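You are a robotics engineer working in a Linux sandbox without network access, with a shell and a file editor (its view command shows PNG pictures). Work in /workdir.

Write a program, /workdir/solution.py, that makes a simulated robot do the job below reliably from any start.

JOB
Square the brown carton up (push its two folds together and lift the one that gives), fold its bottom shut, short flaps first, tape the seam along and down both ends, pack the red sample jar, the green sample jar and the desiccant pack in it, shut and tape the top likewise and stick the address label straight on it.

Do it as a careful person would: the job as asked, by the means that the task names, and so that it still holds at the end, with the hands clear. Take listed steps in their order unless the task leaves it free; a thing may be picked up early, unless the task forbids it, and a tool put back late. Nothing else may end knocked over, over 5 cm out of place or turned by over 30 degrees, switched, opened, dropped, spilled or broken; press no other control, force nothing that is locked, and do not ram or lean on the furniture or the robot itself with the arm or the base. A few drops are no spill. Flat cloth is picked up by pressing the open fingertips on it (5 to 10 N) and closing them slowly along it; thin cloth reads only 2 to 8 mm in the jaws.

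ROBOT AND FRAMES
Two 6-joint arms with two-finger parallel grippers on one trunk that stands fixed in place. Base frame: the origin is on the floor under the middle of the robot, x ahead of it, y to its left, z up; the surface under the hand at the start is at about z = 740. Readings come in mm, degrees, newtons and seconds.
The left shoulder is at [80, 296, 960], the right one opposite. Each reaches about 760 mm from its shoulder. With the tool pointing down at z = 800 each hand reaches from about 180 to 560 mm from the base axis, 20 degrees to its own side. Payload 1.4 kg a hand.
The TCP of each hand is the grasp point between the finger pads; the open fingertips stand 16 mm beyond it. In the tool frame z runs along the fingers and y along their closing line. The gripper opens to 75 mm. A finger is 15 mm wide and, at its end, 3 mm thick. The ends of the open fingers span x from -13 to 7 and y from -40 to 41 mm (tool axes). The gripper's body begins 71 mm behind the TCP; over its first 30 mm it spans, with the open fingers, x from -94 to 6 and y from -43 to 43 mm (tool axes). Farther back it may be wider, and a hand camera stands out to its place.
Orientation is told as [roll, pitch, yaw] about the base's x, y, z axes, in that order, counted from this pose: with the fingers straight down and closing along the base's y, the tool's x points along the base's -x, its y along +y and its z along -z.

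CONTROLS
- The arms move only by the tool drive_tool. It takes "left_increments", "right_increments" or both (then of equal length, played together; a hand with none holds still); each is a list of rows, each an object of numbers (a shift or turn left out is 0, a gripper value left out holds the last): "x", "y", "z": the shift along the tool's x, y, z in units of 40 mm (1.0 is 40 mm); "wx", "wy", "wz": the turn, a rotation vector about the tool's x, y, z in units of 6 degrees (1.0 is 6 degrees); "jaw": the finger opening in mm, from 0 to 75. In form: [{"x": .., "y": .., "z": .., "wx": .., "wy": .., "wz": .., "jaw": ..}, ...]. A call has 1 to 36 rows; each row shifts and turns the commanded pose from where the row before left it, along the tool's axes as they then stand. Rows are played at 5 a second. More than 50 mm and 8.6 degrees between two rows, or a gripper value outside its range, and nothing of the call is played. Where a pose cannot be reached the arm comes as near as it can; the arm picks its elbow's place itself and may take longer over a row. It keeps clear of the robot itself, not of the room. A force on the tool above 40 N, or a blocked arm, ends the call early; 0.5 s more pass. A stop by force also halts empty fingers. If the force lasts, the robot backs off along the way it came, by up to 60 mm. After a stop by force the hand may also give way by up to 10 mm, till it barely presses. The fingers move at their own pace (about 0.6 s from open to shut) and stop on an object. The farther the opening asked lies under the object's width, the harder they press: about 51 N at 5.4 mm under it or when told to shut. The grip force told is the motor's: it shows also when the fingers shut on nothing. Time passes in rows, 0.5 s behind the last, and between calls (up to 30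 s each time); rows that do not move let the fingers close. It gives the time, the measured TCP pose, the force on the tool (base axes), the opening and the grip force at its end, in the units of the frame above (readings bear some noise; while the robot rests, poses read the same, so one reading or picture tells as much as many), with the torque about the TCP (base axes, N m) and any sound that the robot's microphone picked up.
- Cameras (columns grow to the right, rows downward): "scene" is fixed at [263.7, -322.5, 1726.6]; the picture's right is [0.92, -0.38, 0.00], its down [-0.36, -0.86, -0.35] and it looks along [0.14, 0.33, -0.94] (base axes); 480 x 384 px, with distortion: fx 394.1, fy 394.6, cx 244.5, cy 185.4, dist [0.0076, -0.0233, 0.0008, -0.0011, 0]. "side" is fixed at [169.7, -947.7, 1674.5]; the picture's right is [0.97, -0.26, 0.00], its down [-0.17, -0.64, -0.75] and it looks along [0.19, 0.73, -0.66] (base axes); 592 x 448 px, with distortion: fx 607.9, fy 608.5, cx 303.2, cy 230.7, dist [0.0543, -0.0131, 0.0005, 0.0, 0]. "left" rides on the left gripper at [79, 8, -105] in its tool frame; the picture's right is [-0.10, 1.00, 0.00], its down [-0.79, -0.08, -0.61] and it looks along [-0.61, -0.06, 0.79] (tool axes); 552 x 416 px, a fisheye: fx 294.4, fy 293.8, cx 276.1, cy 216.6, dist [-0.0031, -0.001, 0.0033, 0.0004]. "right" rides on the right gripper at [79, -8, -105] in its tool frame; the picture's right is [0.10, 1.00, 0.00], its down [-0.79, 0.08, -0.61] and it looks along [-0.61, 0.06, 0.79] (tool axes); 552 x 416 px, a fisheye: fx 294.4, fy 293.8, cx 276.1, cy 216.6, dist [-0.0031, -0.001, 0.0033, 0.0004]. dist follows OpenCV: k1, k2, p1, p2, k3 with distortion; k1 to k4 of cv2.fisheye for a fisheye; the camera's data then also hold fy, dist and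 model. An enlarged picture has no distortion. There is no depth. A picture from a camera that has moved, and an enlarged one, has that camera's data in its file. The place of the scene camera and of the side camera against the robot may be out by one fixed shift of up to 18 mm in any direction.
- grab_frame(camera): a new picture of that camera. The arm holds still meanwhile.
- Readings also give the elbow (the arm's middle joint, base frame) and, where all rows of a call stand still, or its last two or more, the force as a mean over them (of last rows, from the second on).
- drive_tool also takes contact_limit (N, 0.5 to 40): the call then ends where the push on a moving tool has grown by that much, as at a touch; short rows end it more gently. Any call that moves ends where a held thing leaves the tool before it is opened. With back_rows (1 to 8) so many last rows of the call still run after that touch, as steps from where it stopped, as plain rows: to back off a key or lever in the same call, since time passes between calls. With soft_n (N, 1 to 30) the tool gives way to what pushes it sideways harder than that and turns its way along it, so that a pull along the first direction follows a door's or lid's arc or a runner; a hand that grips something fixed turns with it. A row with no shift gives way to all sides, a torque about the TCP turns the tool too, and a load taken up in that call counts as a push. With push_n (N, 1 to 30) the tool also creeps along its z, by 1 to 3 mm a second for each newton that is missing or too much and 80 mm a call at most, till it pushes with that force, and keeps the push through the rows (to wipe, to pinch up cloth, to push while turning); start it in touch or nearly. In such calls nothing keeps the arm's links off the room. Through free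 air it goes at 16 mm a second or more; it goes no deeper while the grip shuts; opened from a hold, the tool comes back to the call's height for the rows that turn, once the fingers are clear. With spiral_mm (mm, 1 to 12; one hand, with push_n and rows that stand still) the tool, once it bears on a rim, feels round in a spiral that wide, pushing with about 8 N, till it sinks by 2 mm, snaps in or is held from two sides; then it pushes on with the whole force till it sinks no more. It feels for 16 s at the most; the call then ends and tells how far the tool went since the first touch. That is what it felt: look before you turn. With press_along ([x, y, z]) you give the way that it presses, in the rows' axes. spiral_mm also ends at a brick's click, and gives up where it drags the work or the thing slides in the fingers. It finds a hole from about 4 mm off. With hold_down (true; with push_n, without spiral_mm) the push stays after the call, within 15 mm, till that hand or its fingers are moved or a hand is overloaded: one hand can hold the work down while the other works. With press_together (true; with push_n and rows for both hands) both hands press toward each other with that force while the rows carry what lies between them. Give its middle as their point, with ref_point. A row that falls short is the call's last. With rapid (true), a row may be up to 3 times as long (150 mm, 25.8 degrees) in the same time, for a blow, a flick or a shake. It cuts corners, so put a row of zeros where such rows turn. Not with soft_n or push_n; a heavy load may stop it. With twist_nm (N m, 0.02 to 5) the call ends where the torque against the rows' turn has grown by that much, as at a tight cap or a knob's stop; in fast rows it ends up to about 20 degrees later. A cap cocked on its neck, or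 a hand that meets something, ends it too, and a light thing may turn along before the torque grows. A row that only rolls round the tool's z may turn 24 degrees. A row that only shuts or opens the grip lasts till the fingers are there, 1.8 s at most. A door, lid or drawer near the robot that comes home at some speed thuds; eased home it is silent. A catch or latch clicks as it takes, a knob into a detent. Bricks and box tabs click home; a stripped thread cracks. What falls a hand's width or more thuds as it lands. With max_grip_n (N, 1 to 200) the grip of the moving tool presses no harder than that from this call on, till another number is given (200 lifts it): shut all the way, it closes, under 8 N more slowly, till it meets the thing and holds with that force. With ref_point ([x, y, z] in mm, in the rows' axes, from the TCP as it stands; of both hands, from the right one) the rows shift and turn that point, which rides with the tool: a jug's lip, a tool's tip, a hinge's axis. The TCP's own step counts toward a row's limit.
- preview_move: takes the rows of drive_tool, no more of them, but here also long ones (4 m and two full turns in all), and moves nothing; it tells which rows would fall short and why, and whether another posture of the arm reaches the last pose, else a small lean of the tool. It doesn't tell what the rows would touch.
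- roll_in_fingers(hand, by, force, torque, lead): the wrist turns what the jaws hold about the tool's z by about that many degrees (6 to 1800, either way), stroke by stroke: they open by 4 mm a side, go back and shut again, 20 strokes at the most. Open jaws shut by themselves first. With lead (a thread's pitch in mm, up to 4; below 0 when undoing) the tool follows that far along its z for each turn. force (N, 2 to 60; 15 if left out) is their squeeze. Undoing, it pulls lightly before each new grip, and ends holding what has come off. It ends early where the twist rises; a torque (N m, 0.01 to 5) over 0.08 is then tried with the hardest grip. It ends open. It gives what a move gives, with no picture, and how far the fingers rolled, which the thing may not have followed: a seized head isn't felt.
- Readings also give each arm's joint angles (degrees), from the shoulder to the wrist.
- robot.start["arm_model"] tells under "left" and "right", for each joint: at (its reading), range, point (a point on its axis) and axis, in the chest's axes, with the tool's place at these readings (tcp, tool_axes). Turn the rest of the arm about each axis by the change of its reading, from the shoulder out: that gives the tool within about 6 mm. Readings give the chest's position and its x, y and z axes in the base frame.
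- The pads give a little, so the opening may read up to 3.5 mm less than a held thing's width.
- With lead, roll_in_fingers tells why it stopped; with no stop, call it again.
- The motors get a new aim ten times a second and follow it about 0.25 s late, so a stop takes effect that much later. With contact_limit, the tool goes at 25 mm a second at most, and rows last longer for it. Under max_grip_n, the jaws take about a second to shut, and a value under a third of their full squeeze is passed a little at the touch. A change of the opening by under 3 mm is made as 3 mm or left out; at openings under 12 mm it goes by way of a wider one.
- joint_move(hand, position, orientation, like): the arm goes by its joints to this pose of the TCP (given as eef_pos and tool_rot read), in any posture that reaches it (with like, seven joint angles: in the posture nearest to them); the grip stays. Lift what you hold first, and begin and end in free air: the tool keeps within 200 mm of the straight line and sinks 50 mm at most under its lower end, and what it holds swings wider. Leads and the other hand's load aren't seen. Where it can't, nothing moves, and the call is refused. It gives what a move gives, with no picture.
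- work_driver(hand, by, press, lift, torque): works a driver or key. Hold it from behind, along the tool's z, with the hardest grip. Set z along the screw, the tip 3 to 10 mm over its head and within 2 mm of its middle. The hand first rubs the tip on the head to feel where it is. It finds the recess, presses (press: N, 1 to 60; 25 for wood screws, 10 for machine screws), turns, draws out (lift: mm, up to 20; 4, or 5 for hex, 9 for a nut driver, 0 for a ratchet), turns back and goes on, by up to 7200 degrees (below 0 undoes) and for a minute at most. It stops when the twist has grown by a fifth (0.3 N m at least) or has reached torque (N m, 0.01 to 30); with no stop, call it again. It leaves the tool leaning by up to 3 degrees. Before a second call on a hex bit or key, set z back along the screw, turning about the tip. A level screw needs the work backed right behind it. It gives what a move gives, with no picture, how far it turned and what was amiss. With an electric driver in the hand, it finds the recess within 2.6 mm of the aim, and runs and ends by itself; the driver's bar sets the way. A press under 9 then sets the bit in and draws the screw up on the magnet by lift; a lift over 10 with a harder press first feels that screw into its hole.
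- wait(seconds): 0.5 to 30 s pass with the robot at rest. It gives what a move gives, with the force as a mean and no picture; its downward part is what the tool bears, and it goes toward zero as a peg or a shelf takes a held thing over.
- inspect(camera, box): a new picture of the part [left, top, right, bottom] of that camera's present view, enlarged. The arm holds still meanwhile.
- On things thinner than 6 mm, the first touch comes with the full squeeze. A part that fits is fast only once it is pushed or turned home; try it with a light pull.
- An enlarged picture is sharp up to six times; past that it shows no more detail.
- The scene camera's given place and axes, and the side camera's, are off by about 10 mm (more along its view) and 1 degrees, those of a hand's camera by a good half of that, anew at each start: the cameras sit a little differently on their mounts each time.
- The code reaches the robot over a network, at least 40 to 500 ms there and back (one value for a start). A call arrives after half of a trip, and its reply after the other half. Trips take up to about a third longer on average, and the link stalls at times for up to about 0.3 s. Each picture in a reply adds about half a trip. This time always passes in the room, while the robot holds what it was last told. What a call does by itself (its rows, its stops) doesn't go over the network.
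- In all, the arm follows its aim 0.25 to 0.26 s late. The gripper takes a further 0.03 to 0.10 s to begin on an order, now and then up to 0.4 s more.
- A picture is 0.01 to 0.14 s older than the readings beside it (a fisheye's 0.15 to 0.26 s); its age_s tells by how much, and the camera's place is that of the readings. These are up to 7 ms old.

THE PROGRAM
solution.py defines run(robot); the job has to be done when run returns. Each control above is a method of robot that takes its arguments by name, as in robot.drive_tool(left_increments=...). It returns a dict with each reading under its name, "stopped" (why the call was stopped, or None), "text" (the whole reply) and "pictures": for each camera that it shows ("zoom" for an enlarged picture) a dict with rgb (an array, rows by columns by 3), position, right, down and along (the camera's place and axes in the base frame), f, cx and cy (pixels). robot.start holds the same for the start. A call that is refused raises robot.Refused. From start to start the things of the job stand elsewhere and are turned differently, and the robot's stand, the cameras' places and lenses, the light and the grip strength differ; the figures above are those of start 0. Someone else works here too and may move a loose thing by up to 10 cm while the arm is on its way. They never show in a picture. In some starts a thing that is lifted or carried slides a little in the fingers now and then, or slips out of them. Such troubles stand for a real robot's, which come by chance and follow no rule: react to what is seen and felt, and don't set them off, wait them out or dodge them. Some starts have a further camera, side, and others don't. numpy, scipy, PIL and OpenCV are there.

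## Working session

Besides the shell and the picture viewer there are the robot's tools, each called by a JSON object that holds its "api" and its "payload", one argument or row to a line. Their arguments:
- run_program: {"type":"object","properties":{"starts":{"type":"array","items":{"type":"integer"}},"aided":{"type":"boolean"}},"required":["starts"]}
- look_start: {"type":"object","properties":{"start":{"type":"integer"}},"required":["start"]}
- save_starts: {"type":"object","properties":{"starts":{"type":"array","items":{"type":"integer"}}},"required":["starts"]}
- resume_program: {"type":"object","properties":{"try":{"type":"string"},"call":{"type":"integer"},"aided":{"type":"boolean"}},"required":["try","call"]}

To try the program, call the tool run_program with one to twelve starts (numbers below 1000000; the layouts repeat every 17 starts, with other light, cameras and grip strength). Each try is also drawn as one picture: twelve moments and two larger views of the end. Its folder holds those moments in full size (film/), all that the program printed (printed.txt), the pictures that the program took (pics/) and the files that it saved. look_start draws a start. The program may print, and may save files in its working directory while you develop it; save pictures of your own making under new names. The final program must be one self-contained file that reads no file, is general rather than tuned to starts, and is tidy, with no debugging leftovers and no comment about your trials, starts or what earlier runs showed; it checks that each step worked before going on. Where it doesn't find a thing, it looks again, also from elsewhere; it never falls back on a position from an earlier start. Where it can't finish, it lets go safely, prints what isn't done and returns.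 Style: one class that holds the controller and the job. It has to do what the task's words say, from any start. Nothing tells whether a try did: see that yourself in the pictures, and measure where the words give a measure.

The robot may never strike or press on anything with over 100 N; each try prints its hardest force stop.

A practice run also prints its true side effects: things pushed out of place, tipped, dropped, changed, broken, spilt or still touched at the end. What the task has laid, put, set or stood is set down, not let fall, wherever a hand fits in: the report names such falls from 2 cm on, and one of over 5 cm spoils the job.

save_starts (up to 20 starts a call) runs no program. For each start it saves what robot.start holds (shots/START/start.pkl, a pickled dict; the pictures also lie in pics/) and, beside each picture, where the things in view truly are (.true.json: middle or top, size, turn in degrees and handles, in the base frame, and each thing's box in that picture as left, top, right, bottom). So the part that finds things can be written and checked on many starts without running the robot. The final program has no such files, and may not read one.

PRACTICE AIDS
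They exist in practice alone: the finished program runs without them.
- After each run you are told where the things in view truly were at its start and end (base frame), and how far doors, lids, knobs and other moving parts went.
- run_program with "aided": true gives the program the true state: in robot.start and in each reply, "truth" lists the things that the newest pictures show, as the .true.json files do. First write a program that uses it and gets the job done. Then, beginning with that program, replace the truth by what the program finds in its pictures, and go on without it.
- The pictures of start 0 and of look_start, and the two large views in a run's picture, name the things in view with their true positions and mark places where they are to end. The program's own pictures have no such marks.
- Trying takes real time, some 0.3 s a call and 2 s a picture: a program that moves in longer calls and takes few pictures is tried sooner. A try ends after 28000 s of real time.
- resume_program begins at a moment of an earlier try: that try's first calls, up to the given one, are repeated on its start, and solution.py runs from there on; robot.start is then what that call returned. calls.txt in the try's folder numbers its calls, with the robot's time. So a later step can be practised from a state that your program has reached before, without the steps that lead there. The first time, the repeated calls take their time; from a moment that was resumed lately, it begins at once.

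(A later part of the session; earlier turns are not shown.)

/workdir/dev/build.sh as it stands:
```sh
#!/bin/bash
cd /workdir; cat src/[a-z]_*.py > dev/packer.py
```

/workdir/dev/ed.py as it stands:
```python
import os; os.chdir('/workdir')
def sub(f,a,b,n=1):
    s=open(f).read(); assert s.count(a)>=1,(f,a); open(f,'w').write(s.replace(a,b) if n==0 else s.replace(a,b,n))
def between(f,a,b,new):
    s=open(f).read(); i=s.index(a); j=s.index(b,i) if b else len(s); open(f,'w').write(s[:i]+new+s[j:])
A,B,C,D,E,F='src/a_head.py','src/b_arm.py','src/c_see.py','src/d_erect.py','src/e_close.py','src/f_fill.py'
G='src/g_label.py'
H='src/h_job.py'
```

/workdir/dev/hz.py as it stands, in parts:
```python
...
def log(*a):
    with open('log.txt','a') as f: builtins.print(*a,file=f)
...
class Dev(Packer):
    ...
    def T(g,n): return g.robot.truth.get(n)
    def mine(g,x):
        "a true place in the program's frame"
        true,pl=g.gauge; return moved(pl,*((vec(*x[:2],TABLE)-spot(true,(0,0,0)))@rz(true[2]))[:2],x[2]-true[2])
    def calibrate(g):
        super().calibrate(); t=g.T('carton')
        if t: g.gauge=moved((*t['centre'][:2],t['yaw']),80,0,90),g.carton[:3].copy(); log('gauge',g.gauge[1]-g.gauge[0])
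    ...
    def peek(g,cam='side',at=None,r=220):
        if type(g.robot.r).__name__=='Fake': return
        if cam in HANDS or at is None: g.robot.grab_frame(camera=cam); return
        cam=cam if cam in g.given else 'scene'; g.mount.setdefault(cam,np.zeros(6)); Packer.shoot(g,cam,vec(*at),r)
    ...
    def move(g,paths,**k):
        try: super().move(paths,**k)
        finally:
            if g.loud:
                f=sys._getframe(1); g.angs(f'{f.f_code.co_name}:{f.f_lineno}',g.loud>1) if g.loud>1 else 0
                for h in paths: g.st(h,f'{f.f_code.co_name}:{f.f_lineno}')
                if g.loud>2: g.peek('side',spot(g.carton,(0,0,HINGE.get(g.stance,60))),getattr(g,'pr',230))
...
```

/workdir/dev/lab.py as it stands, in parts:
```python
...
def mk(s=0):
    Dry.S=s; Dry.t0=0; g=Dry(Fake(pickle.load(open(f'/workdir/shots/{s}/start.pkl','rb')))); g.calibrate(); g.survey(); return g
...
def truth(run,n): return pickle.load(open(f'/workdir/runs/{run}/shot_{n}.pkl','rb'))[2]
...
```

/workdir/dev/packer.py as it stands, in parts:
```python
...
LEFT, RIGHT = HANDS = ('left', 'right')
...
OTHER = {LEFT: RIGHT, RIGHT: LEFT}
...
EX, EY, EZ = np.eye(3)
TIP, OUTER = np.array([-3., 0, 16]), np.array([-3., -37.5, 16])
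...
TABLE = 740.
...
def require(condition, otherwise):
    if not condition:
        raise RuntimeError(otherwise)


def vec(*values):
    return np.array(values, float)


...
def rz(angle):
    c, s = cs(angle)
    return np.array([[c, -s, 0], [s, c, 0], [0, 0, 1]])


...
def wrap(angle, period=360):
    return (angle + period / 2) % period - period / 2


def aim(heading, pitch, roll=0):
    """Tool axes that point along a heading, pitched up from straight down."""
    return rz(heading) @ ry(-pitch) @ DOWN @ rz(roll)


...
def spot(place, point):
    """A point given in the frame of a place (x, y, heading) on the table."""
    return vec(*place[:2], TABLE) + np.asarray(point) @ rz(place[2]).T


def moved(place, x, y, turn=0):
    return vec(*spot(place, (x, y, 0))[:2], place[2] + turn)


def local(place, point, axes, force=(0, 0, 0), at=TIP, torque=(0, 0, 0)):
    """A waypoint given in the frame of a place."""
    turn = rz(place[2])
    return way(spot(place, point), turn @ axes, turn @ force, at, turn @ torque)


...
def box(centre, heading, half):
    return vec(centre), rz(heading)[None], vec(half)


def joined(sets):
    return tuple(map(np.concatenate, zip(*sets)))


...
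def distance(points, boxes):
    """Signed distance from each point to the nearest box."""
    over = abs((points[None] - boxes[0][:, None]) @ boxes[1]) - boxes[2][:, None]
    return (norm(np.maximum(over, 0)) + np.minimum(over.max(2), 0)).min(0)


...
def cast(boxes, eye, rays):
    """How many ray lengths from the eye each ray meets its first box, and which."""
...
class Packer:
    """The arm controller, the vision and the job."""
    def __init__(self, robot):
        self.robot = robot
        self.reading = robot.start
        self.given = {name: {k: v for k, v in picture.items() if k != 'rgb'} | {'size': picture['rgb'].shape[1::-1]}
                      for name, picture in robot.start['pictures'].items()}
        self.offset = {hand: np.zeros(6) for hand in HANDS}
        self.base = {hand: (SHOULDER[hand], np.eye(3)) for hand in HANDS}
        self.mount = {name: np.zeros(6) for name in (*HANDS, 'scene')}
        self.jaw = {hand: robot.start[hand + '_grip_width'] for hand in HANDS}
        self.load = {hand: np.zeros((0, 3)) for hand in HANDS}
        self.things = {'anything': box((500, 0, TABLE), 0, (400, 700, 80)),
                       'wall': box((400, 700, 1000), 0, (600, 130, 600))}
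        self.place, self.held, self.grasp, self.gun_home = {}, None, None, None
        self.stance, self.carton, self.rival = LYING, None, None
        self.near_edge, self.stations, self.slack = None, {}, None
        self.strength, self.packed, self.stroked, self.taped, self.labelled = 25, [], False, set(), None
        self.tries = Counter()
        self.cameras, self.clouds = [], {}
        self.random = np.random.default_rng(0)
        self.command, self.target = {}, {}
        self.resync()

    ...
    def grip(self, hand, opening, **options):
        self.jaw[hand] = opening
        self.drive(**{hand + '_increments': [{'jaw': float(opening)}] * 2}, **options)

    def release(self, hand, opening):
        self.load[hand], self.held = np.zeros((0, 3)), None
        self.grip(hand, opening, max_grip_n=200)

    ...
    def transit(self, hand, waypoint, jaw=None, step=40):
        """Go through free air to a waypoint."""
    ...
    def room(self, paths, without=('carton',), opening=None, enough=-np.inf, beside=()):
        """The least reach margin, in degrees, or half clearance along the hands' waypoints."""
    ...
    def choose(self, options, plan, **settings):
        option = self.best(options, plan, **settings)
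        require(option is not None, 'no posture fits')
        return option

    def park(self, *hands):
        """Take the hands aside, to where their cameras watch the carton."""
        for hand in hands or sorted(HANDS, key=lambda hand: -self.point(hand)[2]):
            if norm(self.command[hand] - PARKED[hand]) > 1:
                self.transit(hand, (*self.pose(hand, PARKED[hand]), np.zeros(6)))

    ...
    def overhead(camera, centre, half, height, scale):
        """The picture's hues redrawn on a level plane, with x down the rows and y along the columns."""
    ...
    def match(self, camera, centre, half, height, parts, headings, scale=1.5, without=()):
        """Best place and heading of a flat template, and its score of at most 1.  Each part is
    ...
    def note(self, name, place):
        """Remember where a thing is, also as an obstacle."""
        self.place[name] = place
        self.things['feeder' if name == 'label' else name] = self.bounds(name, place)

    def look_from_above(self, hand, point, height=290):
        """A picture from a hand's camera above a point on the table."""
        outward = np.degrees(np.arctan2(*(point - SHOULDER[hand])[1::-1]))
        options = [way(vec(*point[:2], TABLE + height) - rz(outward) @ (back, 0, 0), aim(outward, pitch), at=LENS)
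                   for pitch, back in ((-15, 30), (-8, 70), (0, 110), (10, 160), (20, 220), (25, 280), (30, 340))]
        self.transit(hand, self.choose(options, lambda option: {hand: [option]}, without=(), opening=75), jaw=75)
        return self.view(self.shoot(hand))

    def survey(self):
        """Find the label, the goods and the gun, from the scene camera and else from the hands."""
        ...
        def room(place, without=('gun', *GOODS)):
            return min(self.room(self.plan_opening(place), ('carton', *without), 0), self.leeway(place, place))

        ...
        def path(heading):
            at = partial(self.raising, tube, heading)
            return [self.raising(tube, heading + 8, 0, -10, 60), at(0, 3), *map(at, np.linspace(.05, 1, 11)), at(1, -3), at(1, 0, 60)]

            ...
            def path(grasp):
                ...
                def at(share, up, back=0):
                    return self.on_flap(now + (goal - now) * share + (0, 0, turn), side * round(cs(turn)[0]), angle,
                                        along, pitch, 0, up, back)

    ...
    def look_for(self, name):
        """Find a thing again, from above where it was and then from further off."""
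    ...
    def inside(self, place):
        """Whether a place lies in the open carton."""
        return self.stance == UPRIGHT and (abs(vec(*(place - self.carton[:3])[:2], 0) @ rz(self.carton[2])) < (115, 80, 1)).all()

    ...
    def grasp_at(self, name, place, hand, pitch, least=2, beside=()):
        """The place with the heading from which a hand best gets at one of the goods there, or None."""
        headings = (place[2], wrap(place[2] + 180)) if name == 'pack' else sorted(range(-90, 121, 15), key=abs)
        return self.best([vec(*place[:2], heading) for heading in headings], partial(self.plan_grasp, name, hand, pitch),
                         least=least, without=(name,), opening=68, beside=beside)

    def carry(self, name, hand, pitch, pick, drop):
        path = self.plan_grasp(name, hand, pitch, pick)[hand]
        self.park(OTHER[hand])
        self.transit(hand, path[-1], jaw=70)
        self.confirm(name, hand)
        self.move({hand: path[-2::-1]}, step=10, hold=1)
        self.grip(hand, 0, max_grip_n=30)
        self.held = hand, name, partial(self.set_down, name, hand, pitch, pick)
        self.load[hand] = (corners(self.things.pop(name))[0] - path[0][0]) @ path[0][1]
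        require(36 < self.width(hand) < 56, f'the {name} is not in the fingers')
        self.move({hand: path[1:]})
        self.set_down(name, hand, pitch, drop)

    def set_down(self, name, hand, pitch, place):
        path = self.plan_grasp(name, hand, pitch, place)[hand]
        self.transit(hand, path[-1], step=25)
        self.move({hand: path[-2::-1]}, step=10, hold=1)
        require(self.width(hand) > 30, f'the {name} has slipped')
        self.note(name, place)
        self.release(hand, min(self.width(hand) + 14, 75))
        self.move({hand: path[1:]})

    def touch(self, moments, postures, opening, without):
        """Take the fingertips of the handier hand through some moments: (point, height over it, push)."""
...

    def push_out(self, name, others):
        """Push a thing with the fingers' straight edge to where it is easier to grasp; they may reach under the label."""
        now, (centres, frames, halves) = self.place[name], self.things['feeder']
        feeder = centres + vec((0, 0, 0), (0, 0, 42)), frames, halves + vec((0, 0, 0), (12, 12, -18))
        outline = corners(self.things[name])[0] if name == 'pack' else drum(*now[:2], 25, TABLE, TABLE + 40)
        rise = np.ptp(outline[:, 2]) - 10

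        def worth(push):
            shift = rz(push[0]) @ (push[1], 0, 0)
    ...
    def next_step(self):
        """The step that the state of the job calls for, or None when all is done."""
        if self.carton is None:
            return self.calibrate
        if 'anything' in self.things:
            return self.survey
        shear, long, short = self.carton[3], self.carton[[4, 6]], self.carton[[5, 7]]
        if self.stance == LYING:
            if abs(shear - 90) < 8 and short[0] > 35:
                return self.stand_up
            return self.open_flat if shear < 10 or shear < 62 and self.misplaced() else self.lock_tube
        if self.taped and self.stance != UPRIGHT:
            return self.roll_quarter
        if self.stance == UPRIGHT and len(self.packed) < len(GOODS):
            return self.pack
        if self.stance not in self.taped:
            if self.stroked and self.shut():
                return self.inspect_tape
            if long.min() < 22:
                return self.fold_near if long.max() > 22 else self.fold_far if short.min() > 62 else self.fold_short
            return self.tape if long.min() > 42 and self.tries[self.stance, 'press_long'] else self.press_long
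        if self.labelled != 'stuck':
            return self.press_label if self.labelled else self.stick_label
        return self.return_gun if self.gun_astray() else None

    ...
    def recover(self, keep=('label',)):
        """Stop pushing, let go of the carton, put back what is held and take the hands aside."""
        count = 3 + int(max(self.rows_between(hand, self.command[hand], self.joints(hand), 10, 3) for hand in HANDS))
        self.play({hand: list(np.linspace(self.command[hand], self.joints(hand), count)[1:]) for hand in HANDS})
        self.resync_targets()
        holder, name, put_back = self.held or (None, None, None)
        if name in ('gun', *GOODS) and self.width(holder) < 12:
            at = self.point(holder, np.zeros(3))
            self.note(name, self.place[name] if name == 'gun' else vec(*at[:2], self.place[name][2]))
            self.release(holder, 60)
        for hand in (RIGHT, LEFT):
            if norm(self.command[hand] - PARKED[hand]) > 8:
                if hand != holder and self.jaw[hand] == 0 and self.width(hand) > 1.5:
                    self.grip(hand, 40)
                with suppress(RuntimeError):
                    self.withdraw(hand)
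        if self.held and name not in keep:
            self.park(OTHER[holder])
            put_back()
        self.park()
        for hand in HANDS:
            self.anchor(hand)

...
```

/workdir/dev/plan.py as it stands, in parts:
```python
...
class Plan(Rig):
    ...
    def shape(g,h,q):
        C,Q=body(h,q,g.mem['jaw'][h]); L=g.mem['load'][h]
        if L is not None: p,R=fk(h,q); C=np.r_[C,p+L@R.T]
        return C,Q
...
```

View /tmp/m.png

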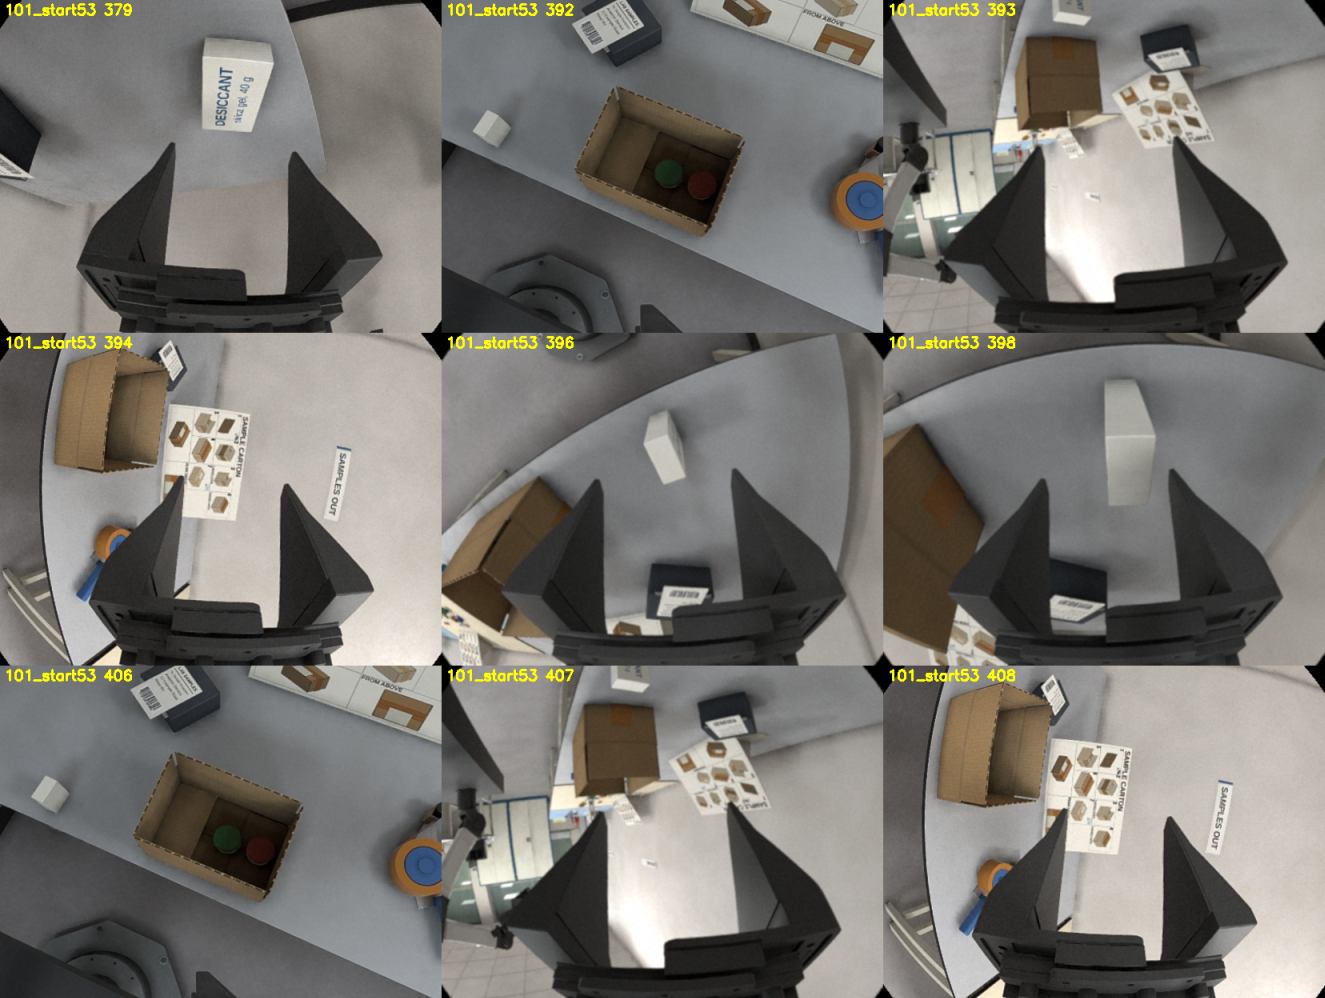

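```bash
cd /workdir; ls runs/099_start52 | grep -v "pkl"; tail -3 runs/099_start52/printed.txt; grep -n "    def " src/c_see.py | awk '{print $1,$3}' | tr '\n' ' '; awk '/def match\(/{f=1} /def survey/{f=0} f' src/c_see.py; grep -n -A22 "^SHAPES\|^LOOKS\|^THINGS" src/a_head.py | head -60
```

```text
calls.txt
film
film.png
log.txt
pics
printed.txt
solution.py
3: shoot(self, 17: develop(picture, 33: view(self, 45: rim(boxes, 60: spots(boxes, 63: outline(self, 80: border(camera, 96: track(self, 101: misses(x): 124: overlap(camera, 135: overhead(camera, 148: match(self, 158: score(heading): 178: boards(self, 191: cover(self, 195: hunt(self, 197: score(place): 204: shut(self): 207: expect(self, 214: contrast(self, 233: fit_flaps(self, 241: measure(self, 252: scene(x): 267: locate(self): 278: glance(self, 286: search_flat(self, 294: wrong_way_round(cameras, 299: vantage_points(self, 325: adjust(self, 327: scene(x): 341: note_placard(self, 347: find_edge(cameras): 355: calibrate(self): 380: find(self, 404: bounds(name, 410: note(self, 415: look_from_above(self, 423: survey(self): 441: surveyed(self):     def match(self, camera, centre, half, height, parts, headings, scale=1.5, without=()):
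        """Best place and heading of a flat template, and its score of at most 1.  Each part is
        (colour, weight, x, y, half length, half width); a half width of None makes a disc."""
        points, colours = self.overhead(camera, centre, half, height, scale)
        for boxes in without:
            hidden = np.isfinite(cast(boxes, camera['position'], points.reshape(-1, 3) - camera['position'])[0])
            colours = {name: image * ~hidden.reshape(image.shape) for name, image in colours.items()}
        size = int(max(np.hypot(abs(p[2]) + p[4], abs(p[3]) + (p[5] or p[4])) for p in parts) / scale) + 1
        u, v = np.mgrid[-size:size + 1, -size:size + 1] * scale

        def score(heading):
            c, s = cs(heading)
            kernels = {part[0]: 0 for part in parts}
            for colour, weight, x, y, length, width in parts:
                a, b = c * u + s * v - x, c * v - s * u - y
                depth = length - np.hypot(a, b) if width is None else np.minimum(length - abs(a), width - abs(b))
                kernels[colour] += weight * ramp(depth, -scale / 2, scale / 2).astype(np.float32)
            total = sum(cv2.filter2D(colours[name], -1, kernel, borderType=cv2.BORDER_CONSTANT)
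                        for name, kernel in kernels.items())
            total = cv2.GaussianBlur(total, (0, 0), 1.5) / sum(np.maximum(k, 0).sum() for k in kernels.values())
            return total.max(), heading, points[np.unravel_index(total.argmax(), total.shape)][:2]

        best = max(map(score, headings), key=lambda result: result[0])
        if len(headings) > 1:
            step = headings[1] - headings[0]
            best = max(map(score, best[1] + step * np.linspace(-.8, .8, 9)), key=lambda result: result[0])
        return vec(*best[2], best[1]), best[0]

    # ---- finding things

    def boards(self, state):
        """The carton at (x, y, heading, shear, four flap angles).  Lying, it rests on its front wall with
        its top toward the heading, and the flaps are the bottom's; standing, the seam runs along the
        heading, and the flaps are the upper ones."""
        x, y, heading, shear, *flaps = (*state, 2, 0, 0, 0, 0) if len(state) == 3 else state
        if self.stance == LYING:
            centre, axes = vec(x, y, TABLE + CARD + 80 * cs(shear)[1]), rz(heading) @ np.c_[EY, EZ, EX]
            return panels(centre, axes, shear, (flaps, [0] * 4))
        if self.stance == ON_END:
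            return panels(vec(x, y, TABLE + 118.4), rz(heading) @ ry(90), shear, ([0] * 4, [90] * 4))
        under = [90 * (self.stance == UPRIGHT)] * 4
        return panels(vec(x, y, TABLE + HINGE[self.stance] - 50.5), rz(heading), shear, (under, flaps))

    def cover(self, cameras, state):
        solids = [('card', points) for points in corners(self.boards(state))]
        return sum(self.overlap(camera, solids) for camera in cameras)

    def hunt(self, cameras, state):
        """The state with the place that fits best, should the carton have been shifted."""
        def score(place):
            stray = norm((place - state[:3]) * (1, 1, 2))
            return self.cover(cameras, np.r_[place, state[3:]]) * (1 - .02 * stray / (stray + 50))

        fits = [climb(score, state[:3] + (0, 0, turn), (40, 40, 16), 4) for turn in (0, 50, -50)]
        return np.r_[max(fits, key=lambda fit: fit[1])[0], state[3:]]

    def shut(self):
        return (self.carton[4:] == 90).all()

    def expect(self, place=None, shear=None, flaps=None):
        """Change what is believed of the carton."""
        for part, value in ((slice(0, 3), place), (3, shear), (slice(4, 8), flaps)):
            if value is not None:
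                self.carton[part] = value
        self.things['carton'] = self.boards(self.carton)

    def contrast(self, cameras, state, k):
        """How well the free edge of one flap lies on edges in the pictures."""
        boards = self.boards(state)
        centre, axes, half = (part[3 * k + 2 - (self.stance == LYING)] for part in boards)
        points = centre + (np.c_[np.linspace(-.92, .92, 24), np.zeros(24), np.ones(24)] * half) @ axes.T
        total = 0
        for camera in cameras:
            rays = points - camera['position']
            out = np.cross(rays, axes[:, 0])
            out *= (np.sign(out @ axes[:, 2]) / norm(out))[:, None]
            pixels = project(camera, points + out * vec(-5, -3, 0, 3, 5)[:, None, None])
            light, warm = sample(camera['light'], pixels), sample(camera['warm'], pixels)
            step = sum(abs(image[:2].mean(0) - image[3:].mean(0)) for image in (light, warm / 2))
            flutes = abs(np.gradient(light[2])) - abs(np.gradient(light[0])) / 2 - abs(np.gradient(light[4])) / 2
            value = (np.minimum(step, .3) + np.clip(2 * flutes, 0, .3)) * ramp(warm[:3].max(0), .2, .4)
            seen = (cast(boards, camera['position'], rays)[0] > 1 - 7 / norm(rays)) & np.isfinite(value)
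            total += np.where(seen, value, .1).mean()
        return total

    def fit_flaps(self, cameras, state, angles):
        """The state with each flap at the angle that fits the pictures best."""
        for k in (0, 2, 1, 3):
            trials = np.tile(state, (len(angles), 1))
            trials[:, 4 + k] = angles
            state = max(trials, key=lambda x: self.contrast(cameras, x, k) - abs(x - state).sum() / 600)
        return state

    def measure(self, cameras):
        """Fit the carton's stance, place, shear and flaps to some pictures."""
        guesses = []
        for self.stance, state in filter(None, (self.rival, (self.stance, self.carton))):
            state = self.hunt(cameras[:1], state)
            guesses.append((self.cover(cameras, state), self.stance, state))
        _, self.stance, self.carton = max(guesses, key=lambda guess: guess[0])
        self.rival = next((guess[1:] for guess in guesses if guess[2] is not self.carton), None)
        flaps = self.carton[4:]
        body = climb(lambda x: self.cover(cameras, np.r_[x, flaps]), self.carton[:4], (12, 12, 6, 24), 4)[0]

        def scene(x):
            boards = self.boards(x[:8])
            return [(camera | {'axes': camera['axes'] @ turned([*slip, 0])}, boards)
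                    for camera, slip in zip(cameras, x[8:].reshape(3, 2))]

        x, sigma = np.r_[body, flaps], [8, 8, 4, 5] + [.01 if self.shut() else 3] * 4 + [.03, .03] + [.15] * 4
        for reaches in ((10, 6, 3), (5, 3)):
            x = self.track(scene, np.r_[x[:8], np.zeros(6)], sigma, reaches)[0]
            if self.stance != LYING and not self.shut():
                x[:8] = self.fit_flaps([camera for camera, boards in scene(x)], x[:8], np.arange(-20, 121, 2.5))
        x, shares = self.track(scene, x, sigma, (3,))
        require(shares.max() > .4 and shares.mean() > .3, 'the carton is not seen as expected')
        self.expect(x[:3], x[3], flaps if self.shut() else x[4:8])
        self.rival = None

    def locate(self):
        """Look at the carton with the scene camera and both hands, and at what has been moved round it."""
        self.park()
        pictures = [self.shoot('scene', spot(self.carton, (0, 0, 80)), 310), *map(self.shoot, HANDS)]
        self.cameras = [self.view(picture) for picture in pictures]
        for name in ('gun', *GOODS):
            seen = self.find(name, self.cameras[0], self.place[name]) if name in self.things else None
            if seen is not None and norm((seen - self.place[name])[:2]) > 28:
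                self.note(name, seen)
        self.measure(self.cameras)

    def glance(self, *hands):
        """Make sure, from the waiting hands, that the carton has not been moved."""
        cameras = [self.view(self.shoot(hand)) for hand in hands]
        found = self.hunt(cameras, self.carton)
        if norm((found - self.carton)[:3] * (1, 1, 2)) > 19 and self.cover(cameras, found) > 1.04 * self.cover(cameras, self.carton):
            self.expect(found[:3])
            raise RuntimeError('the carton has been moved')

    def search_flat(self, camera):
        """Rough place of the flat carton."""
        parts = [('card', 2, 0, 0, 130, 195), ('card', -1, 0, 0, 150, 215)]
        place, score = self.match(camera, (480, -150), (380, 480), TABLE + 8, parts, range(-90, 90, 5), 4)
        require(score > .5, 'the flat carton is not in view')
        return self.track(lambda x: [(camera, self.boards(x))], place, (20, 20, 5), (12, 6, 3))[0]

    @staticmethod
    def wrong_way_round(cameras, place):
        """The dark slots between the flat carton's upper flaps belong to the left of its middle."""
        lines = np.array([[[(x, side + y, 8) for y in (-10, 0, 10)] for side in (35, -35)] for x in (-120, -100, -80, 80, 100, 120)])
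        return np.nansum([sample(camera['light'], project(camera, spot(place, lines))) @ (1, -2, 1) @ (1, -1) for camera in cameras]) < 0

    def vantage_points(self, hand, place, count):
        """Widely differing postures from which a hand's camera sees the flat carton."""
        centre, found = vec(*place[:2], TABLE), []
        other = self.body(OTHER[hand])
        corners = centre + np.array([(x, y, 0) for x in (-130, 130) for y in (-195, 195)]) @ rz(place[2]).T
        for _ in range(20000):
            heading, pitch, roll, away, nod = self.random.uniform((0, 0, 0, 330, 5), (360, 55, 360, 470, 18))
            lens = aim(heading, pitch, roll)
            eye = centre - lens[:, 2] * away
            lens = lens @ ry(-nod)
            seen = (corners - eye) @ lens
            if (abs(np.degrees(np.arctan2(seen[:, :2], seen[:, 2:]))) > (38, 48)).any():
                continue
            waypoint = way(eye, lens @ ry(37.7), at=LENS)
            q, margin = self.solve(hand, waypoint)
            if margin > 8:
                body = self.body(hand, q=q, opening=0)
                if min(*self.gaps(body, self.things.values()), self.apart(body, other)) > 40:
                    found.append((q, waypoint))
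            if len(found) == 150:
                break
        chosen = found[:1]
        while len(chosen) < count:
            chosen.append(max(found, key=lambda a: min(norm(a[0] - b[0]) for b in chosen)))
        return [waypoint for q, waypoint in sorted(chosen, key=lambda a: a[0][5])]

    def adjust(self, pictures, place):
        """Fit joint offsets, camera mounts and the flat carton's place to the pictures."""
        def scene(x):
            self.offset = {LEFT: x[3:9], RIGHT: x[9:15]}
            self.mount = {LEFT: x[15:21], RIGHT: x[21:27], 'scene': x[27:33]}
            self.base = {hand: (SHOULDER[hand] + x[33:36] * SIDE[hand] + x[36] * EZ, turned([*x[37:], 0]))
                         for hand in HANDS}
            boxes = self.boards(x[:3])
            return [(self.view(picture), boxes) for picture in pictures]

        sigma = [30, 30, 3] + [1, 1, 1, 3, 3, 3] * 2 + [4, 4, 5, .5, .5, .5] * 2 + [14, 14, 18, 1, 1, 1, 4, 2, 2, 6, .5, 1]
        x, shares = self.track(scene, np.r_[place, np.zeros(36)], sigma, (60, 45, 30, 16, 8, 4, 3, 3))
        scene(x)
        self.resync_targets()
        return x[:3], shares

    def note_placard(self, flat):
        """The placard leans back somewhere behind the flat carton."""
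        foot = vec(max(655, flat[0] + 190), -105, TABLE)
        self.things['placard'] = (foot + ry(25) @ (100, 0, 170))[None], ry(25)[None], vec((100, 300, 200))

    @staticmethod
    def find_edge(cameras):
        """How far ahead of the robot the table begins."""
        points = np.stack(np.broadcast_arrays(np.arange(150, 460, 4)[:, None], np.arange(-500, 300, 10), TABLE), -1)
        light, bare = np.array([[sample(image, project(camera, points)) for image in (camera['light'], camera['hues']['bare'])]
                                for camera in cameras]).swapaxes(0, 1)
        steps = np.minimum(abs(light[:, 2:-1] - light[:, :-3]), .15) * bare[:, 3:]
        return points[1 + np.nanmean(steps, (0, 2)).argmax(), 0, 0]

    def calibrate(self):
        """Find the readings' and the cameras' errors with the flat carton as the target."""
        for hand in (RIGHT, LEFT):
            self.park(hand)
            self.anchor(hand)
        for _ in range(3):
            place = self.search_flat(self.view(self.shoot('scene')))
            self.note_placard(place)
            pictures = []
            for hand in HANDS:
                for waypoint in self.vantage_points(hand, place, 7):
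                    self.transit(hand, waypoint, jaw=0, step=45)
                    pictures.append(self.shoot(hand))
                self.park(hand)
                pictures.append(self.shoot(hand))
            pictures.append(self.shoot('scene', vec(*place[:2], TABLE), 290))
            place, shares = self.adjust(pictures, place)
            if self.wrong_way_round(map(self.view, pictures), place):
                place, shares = self.adjust(pictures, vec(*place[:2], wrap(place[2] + 180)))
            if np.sort(shares)[2] > .4 and shares[-1] > .5:
                self.carton = np.r_[place, 2, np.zeros(4)]
                self.near_edge = self.find_edge(map(self.view, pictures))
                return
        raise RuntimeError('the cameras could not be calibrated')

    def find(self, name, camera, near=None):
        """Place (x, y, heading) of a jar, the desiccant pack, the label or the tape gun, or None."""
        jar = TABLE + 30, [(name, 1.5, 0, 0, 25, None), (name, -.5, 0, 0, 40, None)], [0], .45
        height, parts, headings, least = {
            'red': jar, 'green': jar,
            'pack': (TABLE + 22, [('white', 2, 0, 0, 45, 24), ('white', -1, 0, 0, 57, 36)], range(0, 180, 6), .45),
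            'label': (TABLE + 75, [('white', 2, 0, 0, 57, 38), ('white', -1, 0, 0, 69, 50),
                                   ('grey', .5, 26, 0, 60, 59), ('grey', -.5, 0, 0, 57, 38)], range(-60, 60, 4), .45),
            'gun': (TABLE + 50, [('blue', 3, 2, 0, 62, 11), ('blue', 1, 129.5, 26.5, 33, None),
                                 ('orange', .5, 129.5, 26.5, 54, None), ('orange', -.5, 129.5, 26.5, 33, None)],
                    range(-60, 100, 4), .5)}[name]
        centre, half = ((480, -530), (330, 260)) if name == 'gun' else ((500, 130), (320, 330))
        if near is not None:
            centre, half = near[:2], (300, 300) if name == 'gun' else (170, 170)
        without = [self.things[key] for key in ('feeder', 'placard') if name == 'pack' and key in self.things]
        place, score = self.match(camera, centre, half, height, parts, headings, without=without)
        if score < least:
            return None
        if name in SOLIDS:
            steps = (8, 8, 4 * (name == 'gun'))
            place = climb(lambda x: self.overlap(camera, [(hue, spot(x, p)) for hue, p in SOLIDS[name]]), place, steps)[0]
        return place

    @staticmethod
    def bounds(name, place):
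        parts = {'label': [(26, 0, 59, 60, 37), (-45, 0, 14, 38, 38)], 'pack': [(0, 0, 45, 24, 12)],
                 'gun': [(94, -15, 155, 31, 30), (129.5, 26.5, 38, 54, 30), (129.5, 26.5, 54, 38, 30)]}
        return joined(box(spot(place, (x, y, half[2])), place[2], half)
                      for x, y, *half in parts.get(name, [(0, 0, 24, 24, 20)]))

    def note(self, name, place):
        """Remember where a thing is, also as an obstacle."""
        self.place[name] = place
        self.things['feeder' if name == 'label' else name] = self.bounds(name, place)

    def look_from_above(self, hand, point, height=290):
        """A picture from a hand's camera above a point on the table."""
        outward = np.degrees(np.arctan2(*(point - SHOULDER[hand])[1::-1]))
        options = [way(vec(*point[:2], TABLE + height) - rz(outward) @ (back, 0, 0), aim(outward, pitch), at=LENS)
                   for pitch, back in ((-15, 30), (-8, 70), (0, 110), (10, 160), (20, 220), (25, 280), (30, 340))]
        self.transit(hand, self.choose(options, lambda option: {hand: [option]}, without=(), opening=75), jaw=75)
        return self.view(self.shoot(hand))
```

```bash
cd /workdir; sed -n 17,32p src/c_see.py; sed -n 123,146p src/c_see.py; sed -n 423,445p src/c_see.py; grep -n -A8 "^SOLIDS\|^SLOTS" src/a_head.py | cut -c1-170| head -24; grep -n -A4 "^def drum\|^def climb\|^def box" src/a_head.py; python3 - <<'X'
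import sys; sys.path.insert(0,"/workdir/dev")
from lab import *
t=truth('101_start53',398); print(t['desiccant pack'],t['green sample jar'])
X
```

```text
    def develop(picture, name, joints):
        red, green, blue = np.log(cv2.GaussianBlur(picture['rgb'].astype(np.float32), (0, 0), .7) + 4).transpose(2, 0, 1)
        light, warm, green = (red + green + blue) / 3, red - blue, green - (red + blue) / 2
        grey = (abs(warm) < .3) & (abs(green) < .2) & (light > np.percentile(light, 40))
        light, warm, green = (image - np.median(image[grey]) for image in (light, warm, green))
        hues = {'card': ramp(warm, .25, .45) * ramp(warm, 1.05, .85) * ramp(green, -.2, -.1),
                'orange': ramp(warm, .85, 1.1) * ramp(green, -.25, -.1),
                'red': ramp(warm, .5, .8) * ramp(green, -.15, -.3),
                'green': ramp(green, .15, .3),
                'blue': ramp(warm, -.3, -.55) * ramp(light, -1.4, -1.1),
                'dark': ramp(light, -1.1, -1.4),
                'bare': ramp(abs(warm), .45, .25) * ramp(abs(green), .25, .15) * ramp(light, -.85, -.6)}
        evidence = [image - hues['bare'] * (.1 if hue in GOODS else 1) for hue, image in hues.items()]
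        return picture | {'name': name, 'joints': joints, 'light': light, 'warm': warm, 'hues': hues,
                          'evidence': np.array(evidence, np.float32)}

    @staticmethod
    def overlap(camera, solids):
        """How many pixels of their own hue, less those of bare table, some convex solids cover.
        Each solid is (hue, corner points)."""
        canvas = np.zeros(camera['light'].shape, np.uint8)
        for hue, points in sorted(solids, key=lambda solid: -norm(solid[1].mean(0) - camera['position'])):
            hull = cv2.convexHull((project(camera, points) * 16).astype(np.int32))
            cv2.fillConvexPoly(canvas, hull, 1 + list(camera['hues']).index(hue), shift=4)
        return sum(cv2.sumElems(cv2.copyTo(camera['evidence'][k], (canvas == k + 1).view(np.uint8)))[0]
                   for k, hue in enumerate(camera['hues']) if hue in dict(solids))

    @staticmethod
    def overhead(camera, centre, half, height, scale):
        """The picture's hues redrawn on a level plane, with x down the rows and y along the columns."""
        x, y = (centre[k] + scale * np.arange(-int(half[k] / scale), int(half[k] / scale) + 1) for k in (0, 1))
        points = np.stack(np.broadcast_arrays(x[:, None], y[None], height), -1)
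        pixels = project(camera, points)
        light, warm = sample(camera['light'], pixels), sample(camera['warm'], pixels)
        grey = (abs(warm) < .15) & (light > -.7)
        light = light - (np.median(light[grey]) if grey.any() else 0)
        hues = {name: sample(image, pixels) for name, image in camera['hues'].items()}
        hues['white'] = ramp(light, .08, .22) * ramp(abs(warm), .4, .25)
        hues['grey'] = ramp(light, -.45, -.7) * ramp(warm, .4, .25)
        return points, {name: np.nan_to_num(image).astype(np.float32) for name, image in hues.items()}
    def survey(self):
        """Find the label, the goods and the gun, from the scene camera and else from the hands."""
        missing = ['label', 'red', 'green', 'pack', 'gun']
        looks = [(None, None), (RIGHT, (480, -520)), (LEFT, (470, 170)), (LEFT, (400, 270)), (LEFT, (520, 60)),
                 (RIGHT, (400, -560)), (RIGHT, (550, -460))]
        for hand, point in looks:
            wanted = [name for name in missing if (name == 'gun') == (hand == RIGHT)]
            if wanted:
                camera = self.look_from_above(hand, vec(*point, TABLE), 350) if hand else self.view(self.shoot('scene', vec(490, 140, TABLE), 330))
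                for name in wanted:
                    place = self.find(name, camera) if name != 'pack' or 'label' not in missing else None
                    if place is not None:
                        self.note(name, place)
                        missing.remove(name)
        if missing:
            raise RuntimeError('not found: ' + ', '.join(missing))
        self.surveyed()

    def surveyed(self):
        del self.things['anything']
        self.expect()
        self.choose_stations()
26:SLOTS = {'red': (TAPING, 72, 45), 'green': (TAPING, 15, 10), 'pack': (90, 62, 30)}
27-OTHER = {LEFT: RIGHT, RIGHT: LEFT}
28-SIDE = {LEFT: 1, RIGHT: -1}
29-SHOULDER = {hand: np.array([60, 300. * SIDE[hand], 960]) for hand in HANDS}
30-JOINT_LOW = np.array([-148., -88, 2, -88, 2, -118])
31-JOINT_HIGH = np.array([173., 118, 175, 88, 178, 118])
32-STIFFNESS = np.array([80., 80, 80, 10, 10, 10])
33-FLEX = .085
34-SAG = np.array([0, 2.5, -1, 5.5, 1.5, 0]) / 1000
--
276:SOLIDS = {'red': [('red', drum(0, 0, 25, 0, 40))], 'green': [('green', drum(0, 0, 25, 0, 40))],
277-          'gun': [('blue', CORNERS * (62, 11, 14) + (3, -2, 29)), *ROLL]}
128:def box(centre, heading, half):
129-    return vec(centre), rz(heading)[None], vec(half)
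130-
131-
132-def joined(sets):
--
140:def drum(x, y, radius, low, high):
141-    return np.array([(x + radius * cs(a)[0], y + radius * cs(a)[1], z) for a in range(0, 360, 12) for z in (low, high)])
142-
143-
144-def forward(hand, q):
--
252:def climb(score, x, steps, rounds=5):
253-    """Pattern search for the highest score."""
254-    x = vec(*x)
255-    best = score(x)
256-    for level in range(rounds):
{'name': 'desiccant pack', 'centre': [424.0, 162.0, 785.0], 'size': [90.0, 48.0, 24.0], 'yaw': -93.0, 'tilt': 90, 'foot_top_z': [740.0, 830.0], 'n': 398} {'name': 'green sample jar', 'centre': [485.0, -169.0, 765.0], 'size': [50.0, 50.0, 40.0], 'yaw': 24.0, 'tilt': 5, 'foot_top_z': [743.0, 788.0], 'n': 398}
```

```bash
cd /workdir; cat > /tmp/p.py <<'X'
import sys; sys.path.insert(0,'/workdir/dev')
from ed import *
sub(C,"""    def match(self, camera, centre, half, height, parts, headings, scale=1.5, without=()):
        \"\"\"Best place and heading of a flat template, and its score of at most 1.  Each part is
        (colour, weight, x, y, half length, half width); a half width of None makes a disc.\"\"\"
        points, colours = self.overhead(camera, centre, half, height, scale)
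        for boxes in without:
            hidden = np.isfinite(cast(boxes, camera['position'], points.reshape(-1, 3) - camera['position'])[0])
            colours = {name: image * ~hidden.reshape(image.shape) for name, image in colours.items()}
""","""    def match(self, cameras, centre, half, height, parts, headings, scale=1.5, without=()):
        \"\"\"Best place and heading of a flat template in what all pictures show, and its score of at most 1.
        Each part is (colour, weight, x, y, half length, half width); a half width of None makes a disc.\"\"\"
        colours = {part[0]: np.float32(1) for part in parts}
        for camera in cameras:
            points, hues = self.overhead(camera, centre, half, height, scale)
            rays = points.reshape(-1, 3) - camera['position']
            hidden = sum(np.isfinite(cast(boxes, camera['position'], rays)[0]).reshape(points.shape[:2]) for boxes in without)
            colours = {name: np.minimum(image, hues[name] * (hidden == 0)) for name, image in colours.items()}
""")
sub(C,"self.match(camera, ","self.match([camera], ",0)
sub(G,"self.match(camera, ","self.match([camera], ",0)
sub(F,"require(36 < self.width(hand) < 56,","require(18 < self.width(hand) < 56,")
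sub(F,"require(self.width(hand) > 30,","require(self.width(hand) > 15,")
sub(F,"    def push_out(self","""    def level_pack(self):
        \"\"\"See from two sides how the pack has fallen, and tip it over if it stands on an edge or an end.\"\"\"
        near = self.place['pack']
        cameras = [self.look_from_above(RIGHT if near[1] < -40 else LEFT, near + (0, y, 0), 330) for y in (65, -65)]
        fits = []
        for length, width, height, weight in ((45, 24, 24, 1), (45, 12, 48, .8), (24, 12, 90, .6)):
            parts = [('white', 2, 0, 0, length, width), ('white', -1, 0, 0, length + 12, width + 12)]
            place, score = self.match(cameras, near, (170, 170), TABLE + height - 2, parts, range(0, 180, 6),
                                      without=[self.things['feeder'], self.things['placard']])
            fits.append((score * weight, place, height))
        score, place, height = max(fits, key=lambda fit: fit[0])
        self.fallen = score > .25 and height > 24 and not self.inside(place) and self.tries[self.stance, 'level_pack'] % 4
        if self.fallen:
            others = joined(boxes for name, boxes in self.things.items() if name != 'pack')
            landings = np.array([spot(place, (0, side * (12 + height / 2), 12)) for side in (1, -1)])
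            side = 1 - 2 * np.minimum(distance(landings, others), landings[:, 0] - self.near_edge).argmax()
            start, end = (spot(place, (0, side * y, .8 * height)) for y in (-50, 18))
            self.things['pack'] = box(spot(place, height / 2 * EZ), place[2], (45, 12, height / 2))
            self.touch([(start, 40, 0), (start, 0, 0), (end, 0, 0), (end, 40, 0)],
                       product((0, -30, 30, 60, -60), (20, 40, 55)), 0, ('pack',))
            self.note('pack', moved(place, 0, side * (12 + height / 2)))

    def push_out(self""")
sub(H,"            self.release(holder, 60)\n","            self.release(holder, 60)\n            self.fallen = self.fallen or name == 'pack'\n")
sub(H,"        shear, long, short =","        if self.fallen:\n            return self.level_pack\n        shear, long, short =")
sub(B,"self.place, self.held, self.grasp, self.gun_home = {}, None, None, None","self.place, self.held, self.fallen, self.grasp, self.gun_home = {}, None, False, None, None")
X
python3 /tmp/p.py; bash dev/build.sh; cat > dev/lab_pack.py <<'X'
from hz import *
def test(g,edge):
    g.calibrate(); g.survey(); m=g.match
    def spy(*a,**k):
        r=m(*a,**k)
        if len(a[0])>1: log('  match',a[3]-TABLE,r)
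        return r
    g.match=spy
    def say(tag): g.peek('scene'); t=g.T('desiccant pack'); log(tag,g.mine((*t['centre'][:2],t['yaw'])),t['centre'][2],g.place['pack'],g.fallen)
    g.tries[g.stance,'level_pack']=1
    g.level_pack(); say('flat')
    g.look_for('pack'); p=g.place['pack'].copy(); p[2]=wrap(p[2],180)
    def path(o):
        h,q=o; at=lambda z,a: local(q,(25,0,z),aim(0,a),at=(-4,0,2))
        return {h:[at(90,-8),at(17,-8),at(130,-8),at(130,40),at(130,82),at(72,82),local(q,(-50,0,100),aim(0,82),at=(-4,0,2))]}
    (h,P),=path(g.choose(product(HANDS,(p,p+(0,0,180))),path,without=('pack',),least=-6)).items()
    g.park(OTHER[h]); g.transit(h,P[0],jaw=70); g.move({h:P[1]},step=8,hold=1); g.grip(h,0); g.move({h:P[2:6]},step=10,hold=1); g.grip(h,75); g.move({h:P[6]}); g.things['pack']=box(spot(p,(0,0,45)),0,(45,45,45)); g.park(); say('stood')
    if edge:
        c=P[5][0]+P[5][1]@TIP; s,e=(vec(*c[:2],TABLE+78)+rz(p[2])@(0,y,0) for y in(-65,25))
        g.touch([(s,40,0),(s,0,0),(e,0,0),(e,40,0)],product((0,-30,30,60),(20,40)),0,('pack',)); g.park(); say('edge')
    for k in range(3):
        g.level_pack(); g.park(); say('after')
        if not g.fallen: break
def safe(g,e):
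    try: test(g,e)
    except Exception as x: log('FAIL',traceback.format_exc()[-600:])
X
cat > solution.py <<'X'
import sys; sys.path.insert(0,'/workdir/dev')
from lab_pack import *
def run(robot): safe(Dev(robot), abs(robot.start['truth'][0]['centre'][0]-518)>3 if 0 else any(t['name']=='address label' and t['centre'][0]>580 for t in robot.start['truth']))
X
python3 - <<'X'
import sys; sys.path.insert(0,"/workdir/dev")
from lab import *
for s in range(17):
    g=mk(s); p=g.place['pack'].copy(); p[2]=wrap(p[2],180)
    def path(o):
        h,q=o; at=lambda z,a: local(q,(25,0,z),aim(0,a),at=(-4,0,2))
        return {h:[at(90,-8),at(17,-8),at(130,-8),at(130,40),at(130,82),at(72,82),local(q,(-50,0,100),aim(0,82),at=(-4,0,2))]}
    print(s,p.round(),g.place['label'][0],[round(g.room(path(o),('pack',))) for o in product(HANDS,(p,p+(0,0,180)))])
X
```

```text
0 [430. 304.   6.] 527.0 [-42, -119, -250, -391]
1 [395. 102.  -1.] 571.0 [-7, -121, -72, -214]
2 [564.   8. -51.] 703.0 [-155, -322, -127, -188]
3 [374.  79.  29.] 514.0 [-14, -64, -67, -231]
4 [395. 160.   4.] 614.0 [-16, -98, -117, -261]
5 [314. 248.  79.] 577.0 [-52, -52, -179, -349]
6 [393. 156. -22.] 574.0 [-48, -113, -78, -186]
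7 [485.  42. -83.] 577.0 [-46, -187, -219, -85]
8 [444. 124. -79.] 598.0 [5, -110, -257, -116]
9 [428.  -8.  50.] 582.0 [-59, -59, -49, -216]
10 [322. 253. -69.] 459.0 [-39, -57, -311, -163]
11 [530. 259. -42.] 627.0 [-36, -191, -299, -282]
12 [381. 156.  82.] 569.0 [-55, -39, -127, -290]
13 [499.  64. -16.] 627.0 [-76, -245, -112, -249]
14 [417. 257.  82.] 673.0 [-48, -49, -230, -396]
15 [476. 100.  27.] 538.0 [-13, -151, -151, -320]
16 [524. 170.  40.] 627.0 [-27, -164, -236, -409]
```

```bash
cd /workdir; python3 - <<'X'
s=open('dev/lab_pack.py').read()
s=s.replace("def test(g,edge):\n    g.calibrate(); g.survey(); m=g.match","def test(g,edge):\n    if not edge: g.calibrate(); g.survey(); g.home=g.place['pack'].copy(); g.home[2]=wrap(g.home[2],180)\n    m=partial(Packer.match,g)")
s=s.replace("    def path(o):","    if edge: g.carry('pack',LEFT,25,g.grasp_at('pack',p,LEFT,25),g.home); g.look_for('pack'); p=g.place['pack'].copy(); p[2]=wrap(p[2],180)\n    def path(o):")
open('dev/lab_pack.py','w').write(s)
X
cat > solution.py <<'X'
import sys; sys.path.insert(0,'/workdir/dev')
from lab_pack import *
def run(robot): g=Dev(robot); safe(g,0); safe(g,1)
X
```

```text
(no output)
```

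{"api": "run_program", "payload": {
  "starts": [8],
  "aided": true
}}

```text
start 8: the program ran to its end; ended at 233 s after 116 calls; force stops 0; side effects: none; picture: runs/103_start8/film.png
truly, at the start (base frame, mm): brown carton middle [375.0, -99.0, 742.0], turned -73.0 degrees; red sample jar middle [476.0, 290.0, 760.0], turned -89.0 degrees; brown carton inside top [332.0, -112.0, 823.0], turned -73.0 degrees; green sample jar middle [345.0, 167.0, 760.0], turned 54.0 degrees; desiccant pack middle [444.0, 124.0, 752.0], turned 101.0 degrees; address label middle [598.0, 135.0, 815.0], turned -62.0 degrees; brown carton left bottom flap middle [281.0, -92.0, 748.0], turned to 0.0 degrees (shut 90.0, open 0.0); brown carton front bottom flap middle [288.0, -126.0, 742.0], turned to 0.0 degrees (shut 90.0, open 0.0); brown carton left wall middle [365.0, -66.0, 748.0], turned to 2.0 degrees (shut 90.0, open 0.0); brown carton back bottom flap middle [335.0, -279.0, 751.0], turned to 0.0 degrees (shut 90.0, open 0.0); brown carton left top flap middle [448.0, -40.0, 748.0], turned to 0.0 degrees (shut 90.0, open 0.0); brown carton front top flap middle [462.0, -72.0, 742.0], turned to 0.0 degrees (shut 90.0, open 0.0); brown carton back wall middle [422.0, -252.0, 751.0], turned to 178.0 degrees (shut 90.0, open 0.0); brown carton right bottom flap middle [349.0, -311.0, 745.0], turned to -0.0 degrees (shut 90.0, open 0.0); brown carton back top flap middle [510.0, -225.0, 751.0], turned to 0.0 degrees (shut 90.0, open 0.0)
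truly, at the end (base frame, mm): brown carton middle [375.0, -99.0, 742.0], turned -73.0 degrees; red sample jar middle [476.0, 290.0, 760.0], turned -89.0 degrees; brown carton inside top [332.0, -112.0, 823.0], turned -73.0 degrees; green sample jar middle [345.0, 167.0, 760.0], turned 54.0 degrees; desiccant pack middle [476.0, 154.0, 752.0], turned 107.0 degrees; address label middle [598.0, 135.0, 815.0], turned -62.0 degrees; label feeder middle [621.0, 148.0, 777.0], turned -62.0 degrees
truly, parts that move: brown carton left bottom flap turns from 90 (shut) to 0 (open) degrees: 0 at the start, 0 to 0 on the way, 0 at the end; brown carton front bottom flap turns from 90 (shut) to 0 (open) degrees: 0 at the start, 0 to 0 on the way, 0 at the end; brown carton left wall turns from 90 (shut) to 0 (open) degrees: 2 at the start, 2 to 2 on the way, 2 at the end; brown carton back bottom flap turns from 90 (shut) to 0 (open) degrees: 0 at the start, 0 to 0 on the way, 0 at the end; brown carton left top flap turns from 90 (shut) to 0 (open) degrees: 0 at the start, 0 to 0 on the way, 0 at the end; brown carton front top flap turns from 90 (shut) to 0 (open) degrees: 0 at the start, 0 to 0 on the way, 0 at the end; brown carton back wall turns from 90 (shut) to 0 (open) degrees: 178 at the start, 178 to 178 on the way, 178 at the end; brown carton right bottom flap turns from 90 (shut) to 0 (open) degrees: -0 at the start, -0 to -0 on the way, -0 at the end
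```

```bash
cd /workdir; cat runs/103_start8/log.txt | cut -c1-150
```

```text
gauge [5.1 5.  0.7]
  match 22.0 (array([447.5, 127. , 100.8]), np.float32(0.8072007))
  match 46.0 (array([447.5, 136. , 102. ]), np.float32(0.503672))
  match 88.0 (array([426.5, 145. , 103.2]), np.float32(0.40332702))
flat [445.7 129.5 101.7] 752.0 [444.5 128.5 102. ] False
stood [452.1  91.5  12.7] 785.0 [447.5 128.5 100.8] False
  match 22.0 (array([474.5,  70. , 147.6]), np.float32(0.1556647))
  match 46.0 (array([465.5,  74.5, 170.4]), np.float32(0.40111223))
  match 88.0 (array([453.5,  89.5,  10.8]), np.float32(0.65615803))
after [439.4 151.4 -77.3] 752.0 [442.8 145.5  10.8] 1
  match 22.0 (array([441.3, 148.5, 100.8]), np.float32(0.90040195))
  match 46.0 (array([439.8, 159. , 102. ]), np.float32(0.37460205))
  match 88.0 (array([412.8, 150. ,   8.4]), np.float32(0.36375567))
after [439.4 151.4 -77.3] 752.0 [442.8 145.5  10.8] False
  match 22.0 (array([441.3, 148.5, 100.8]), np.float32(0.90046656))
  match 46.0 (array([441.3, 154.5, 102. ]), np.float32(0.3762918))
  match 88.0 (array([412.8, 150. ,   0. ]), np.float32(0.364087))
flat [439.4 151.4 -77.3] 752.0 [442.8 145.5  10.8] False
stood [ 451.1   92.5 -166.3] 785.0 [446. 130. 102.] False
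edge [495.  102.   17.7] 785.0 [446. 130. 102.] False
  match 22.0 (array([513.5,  83.5, 144. ]), np.float32(0.17839174))
  match 46.0 (array([500. ,  85. , 164.4]), np.float32(0.44904575))
  match 88.0 (array([482.,  97.,   0.]), np.float32(0.59464073))
after [477.4 159.8 107.7] 752.0 [509.7 119.7 164.4] 1
  match 22.0 (array([479.7, 157.2, 106.8]), np.float32(0.77756065))
  match 46.0 (array([479.7, 164.7, 106.8]), np.float32(0.4907647))
  match 88.0 (array([451.2, 167.7, 106.8]), np.float32(0.37485144))
after [477.4 159.8 107.7] 752.0 [509.7 119.7 164.4] False
```

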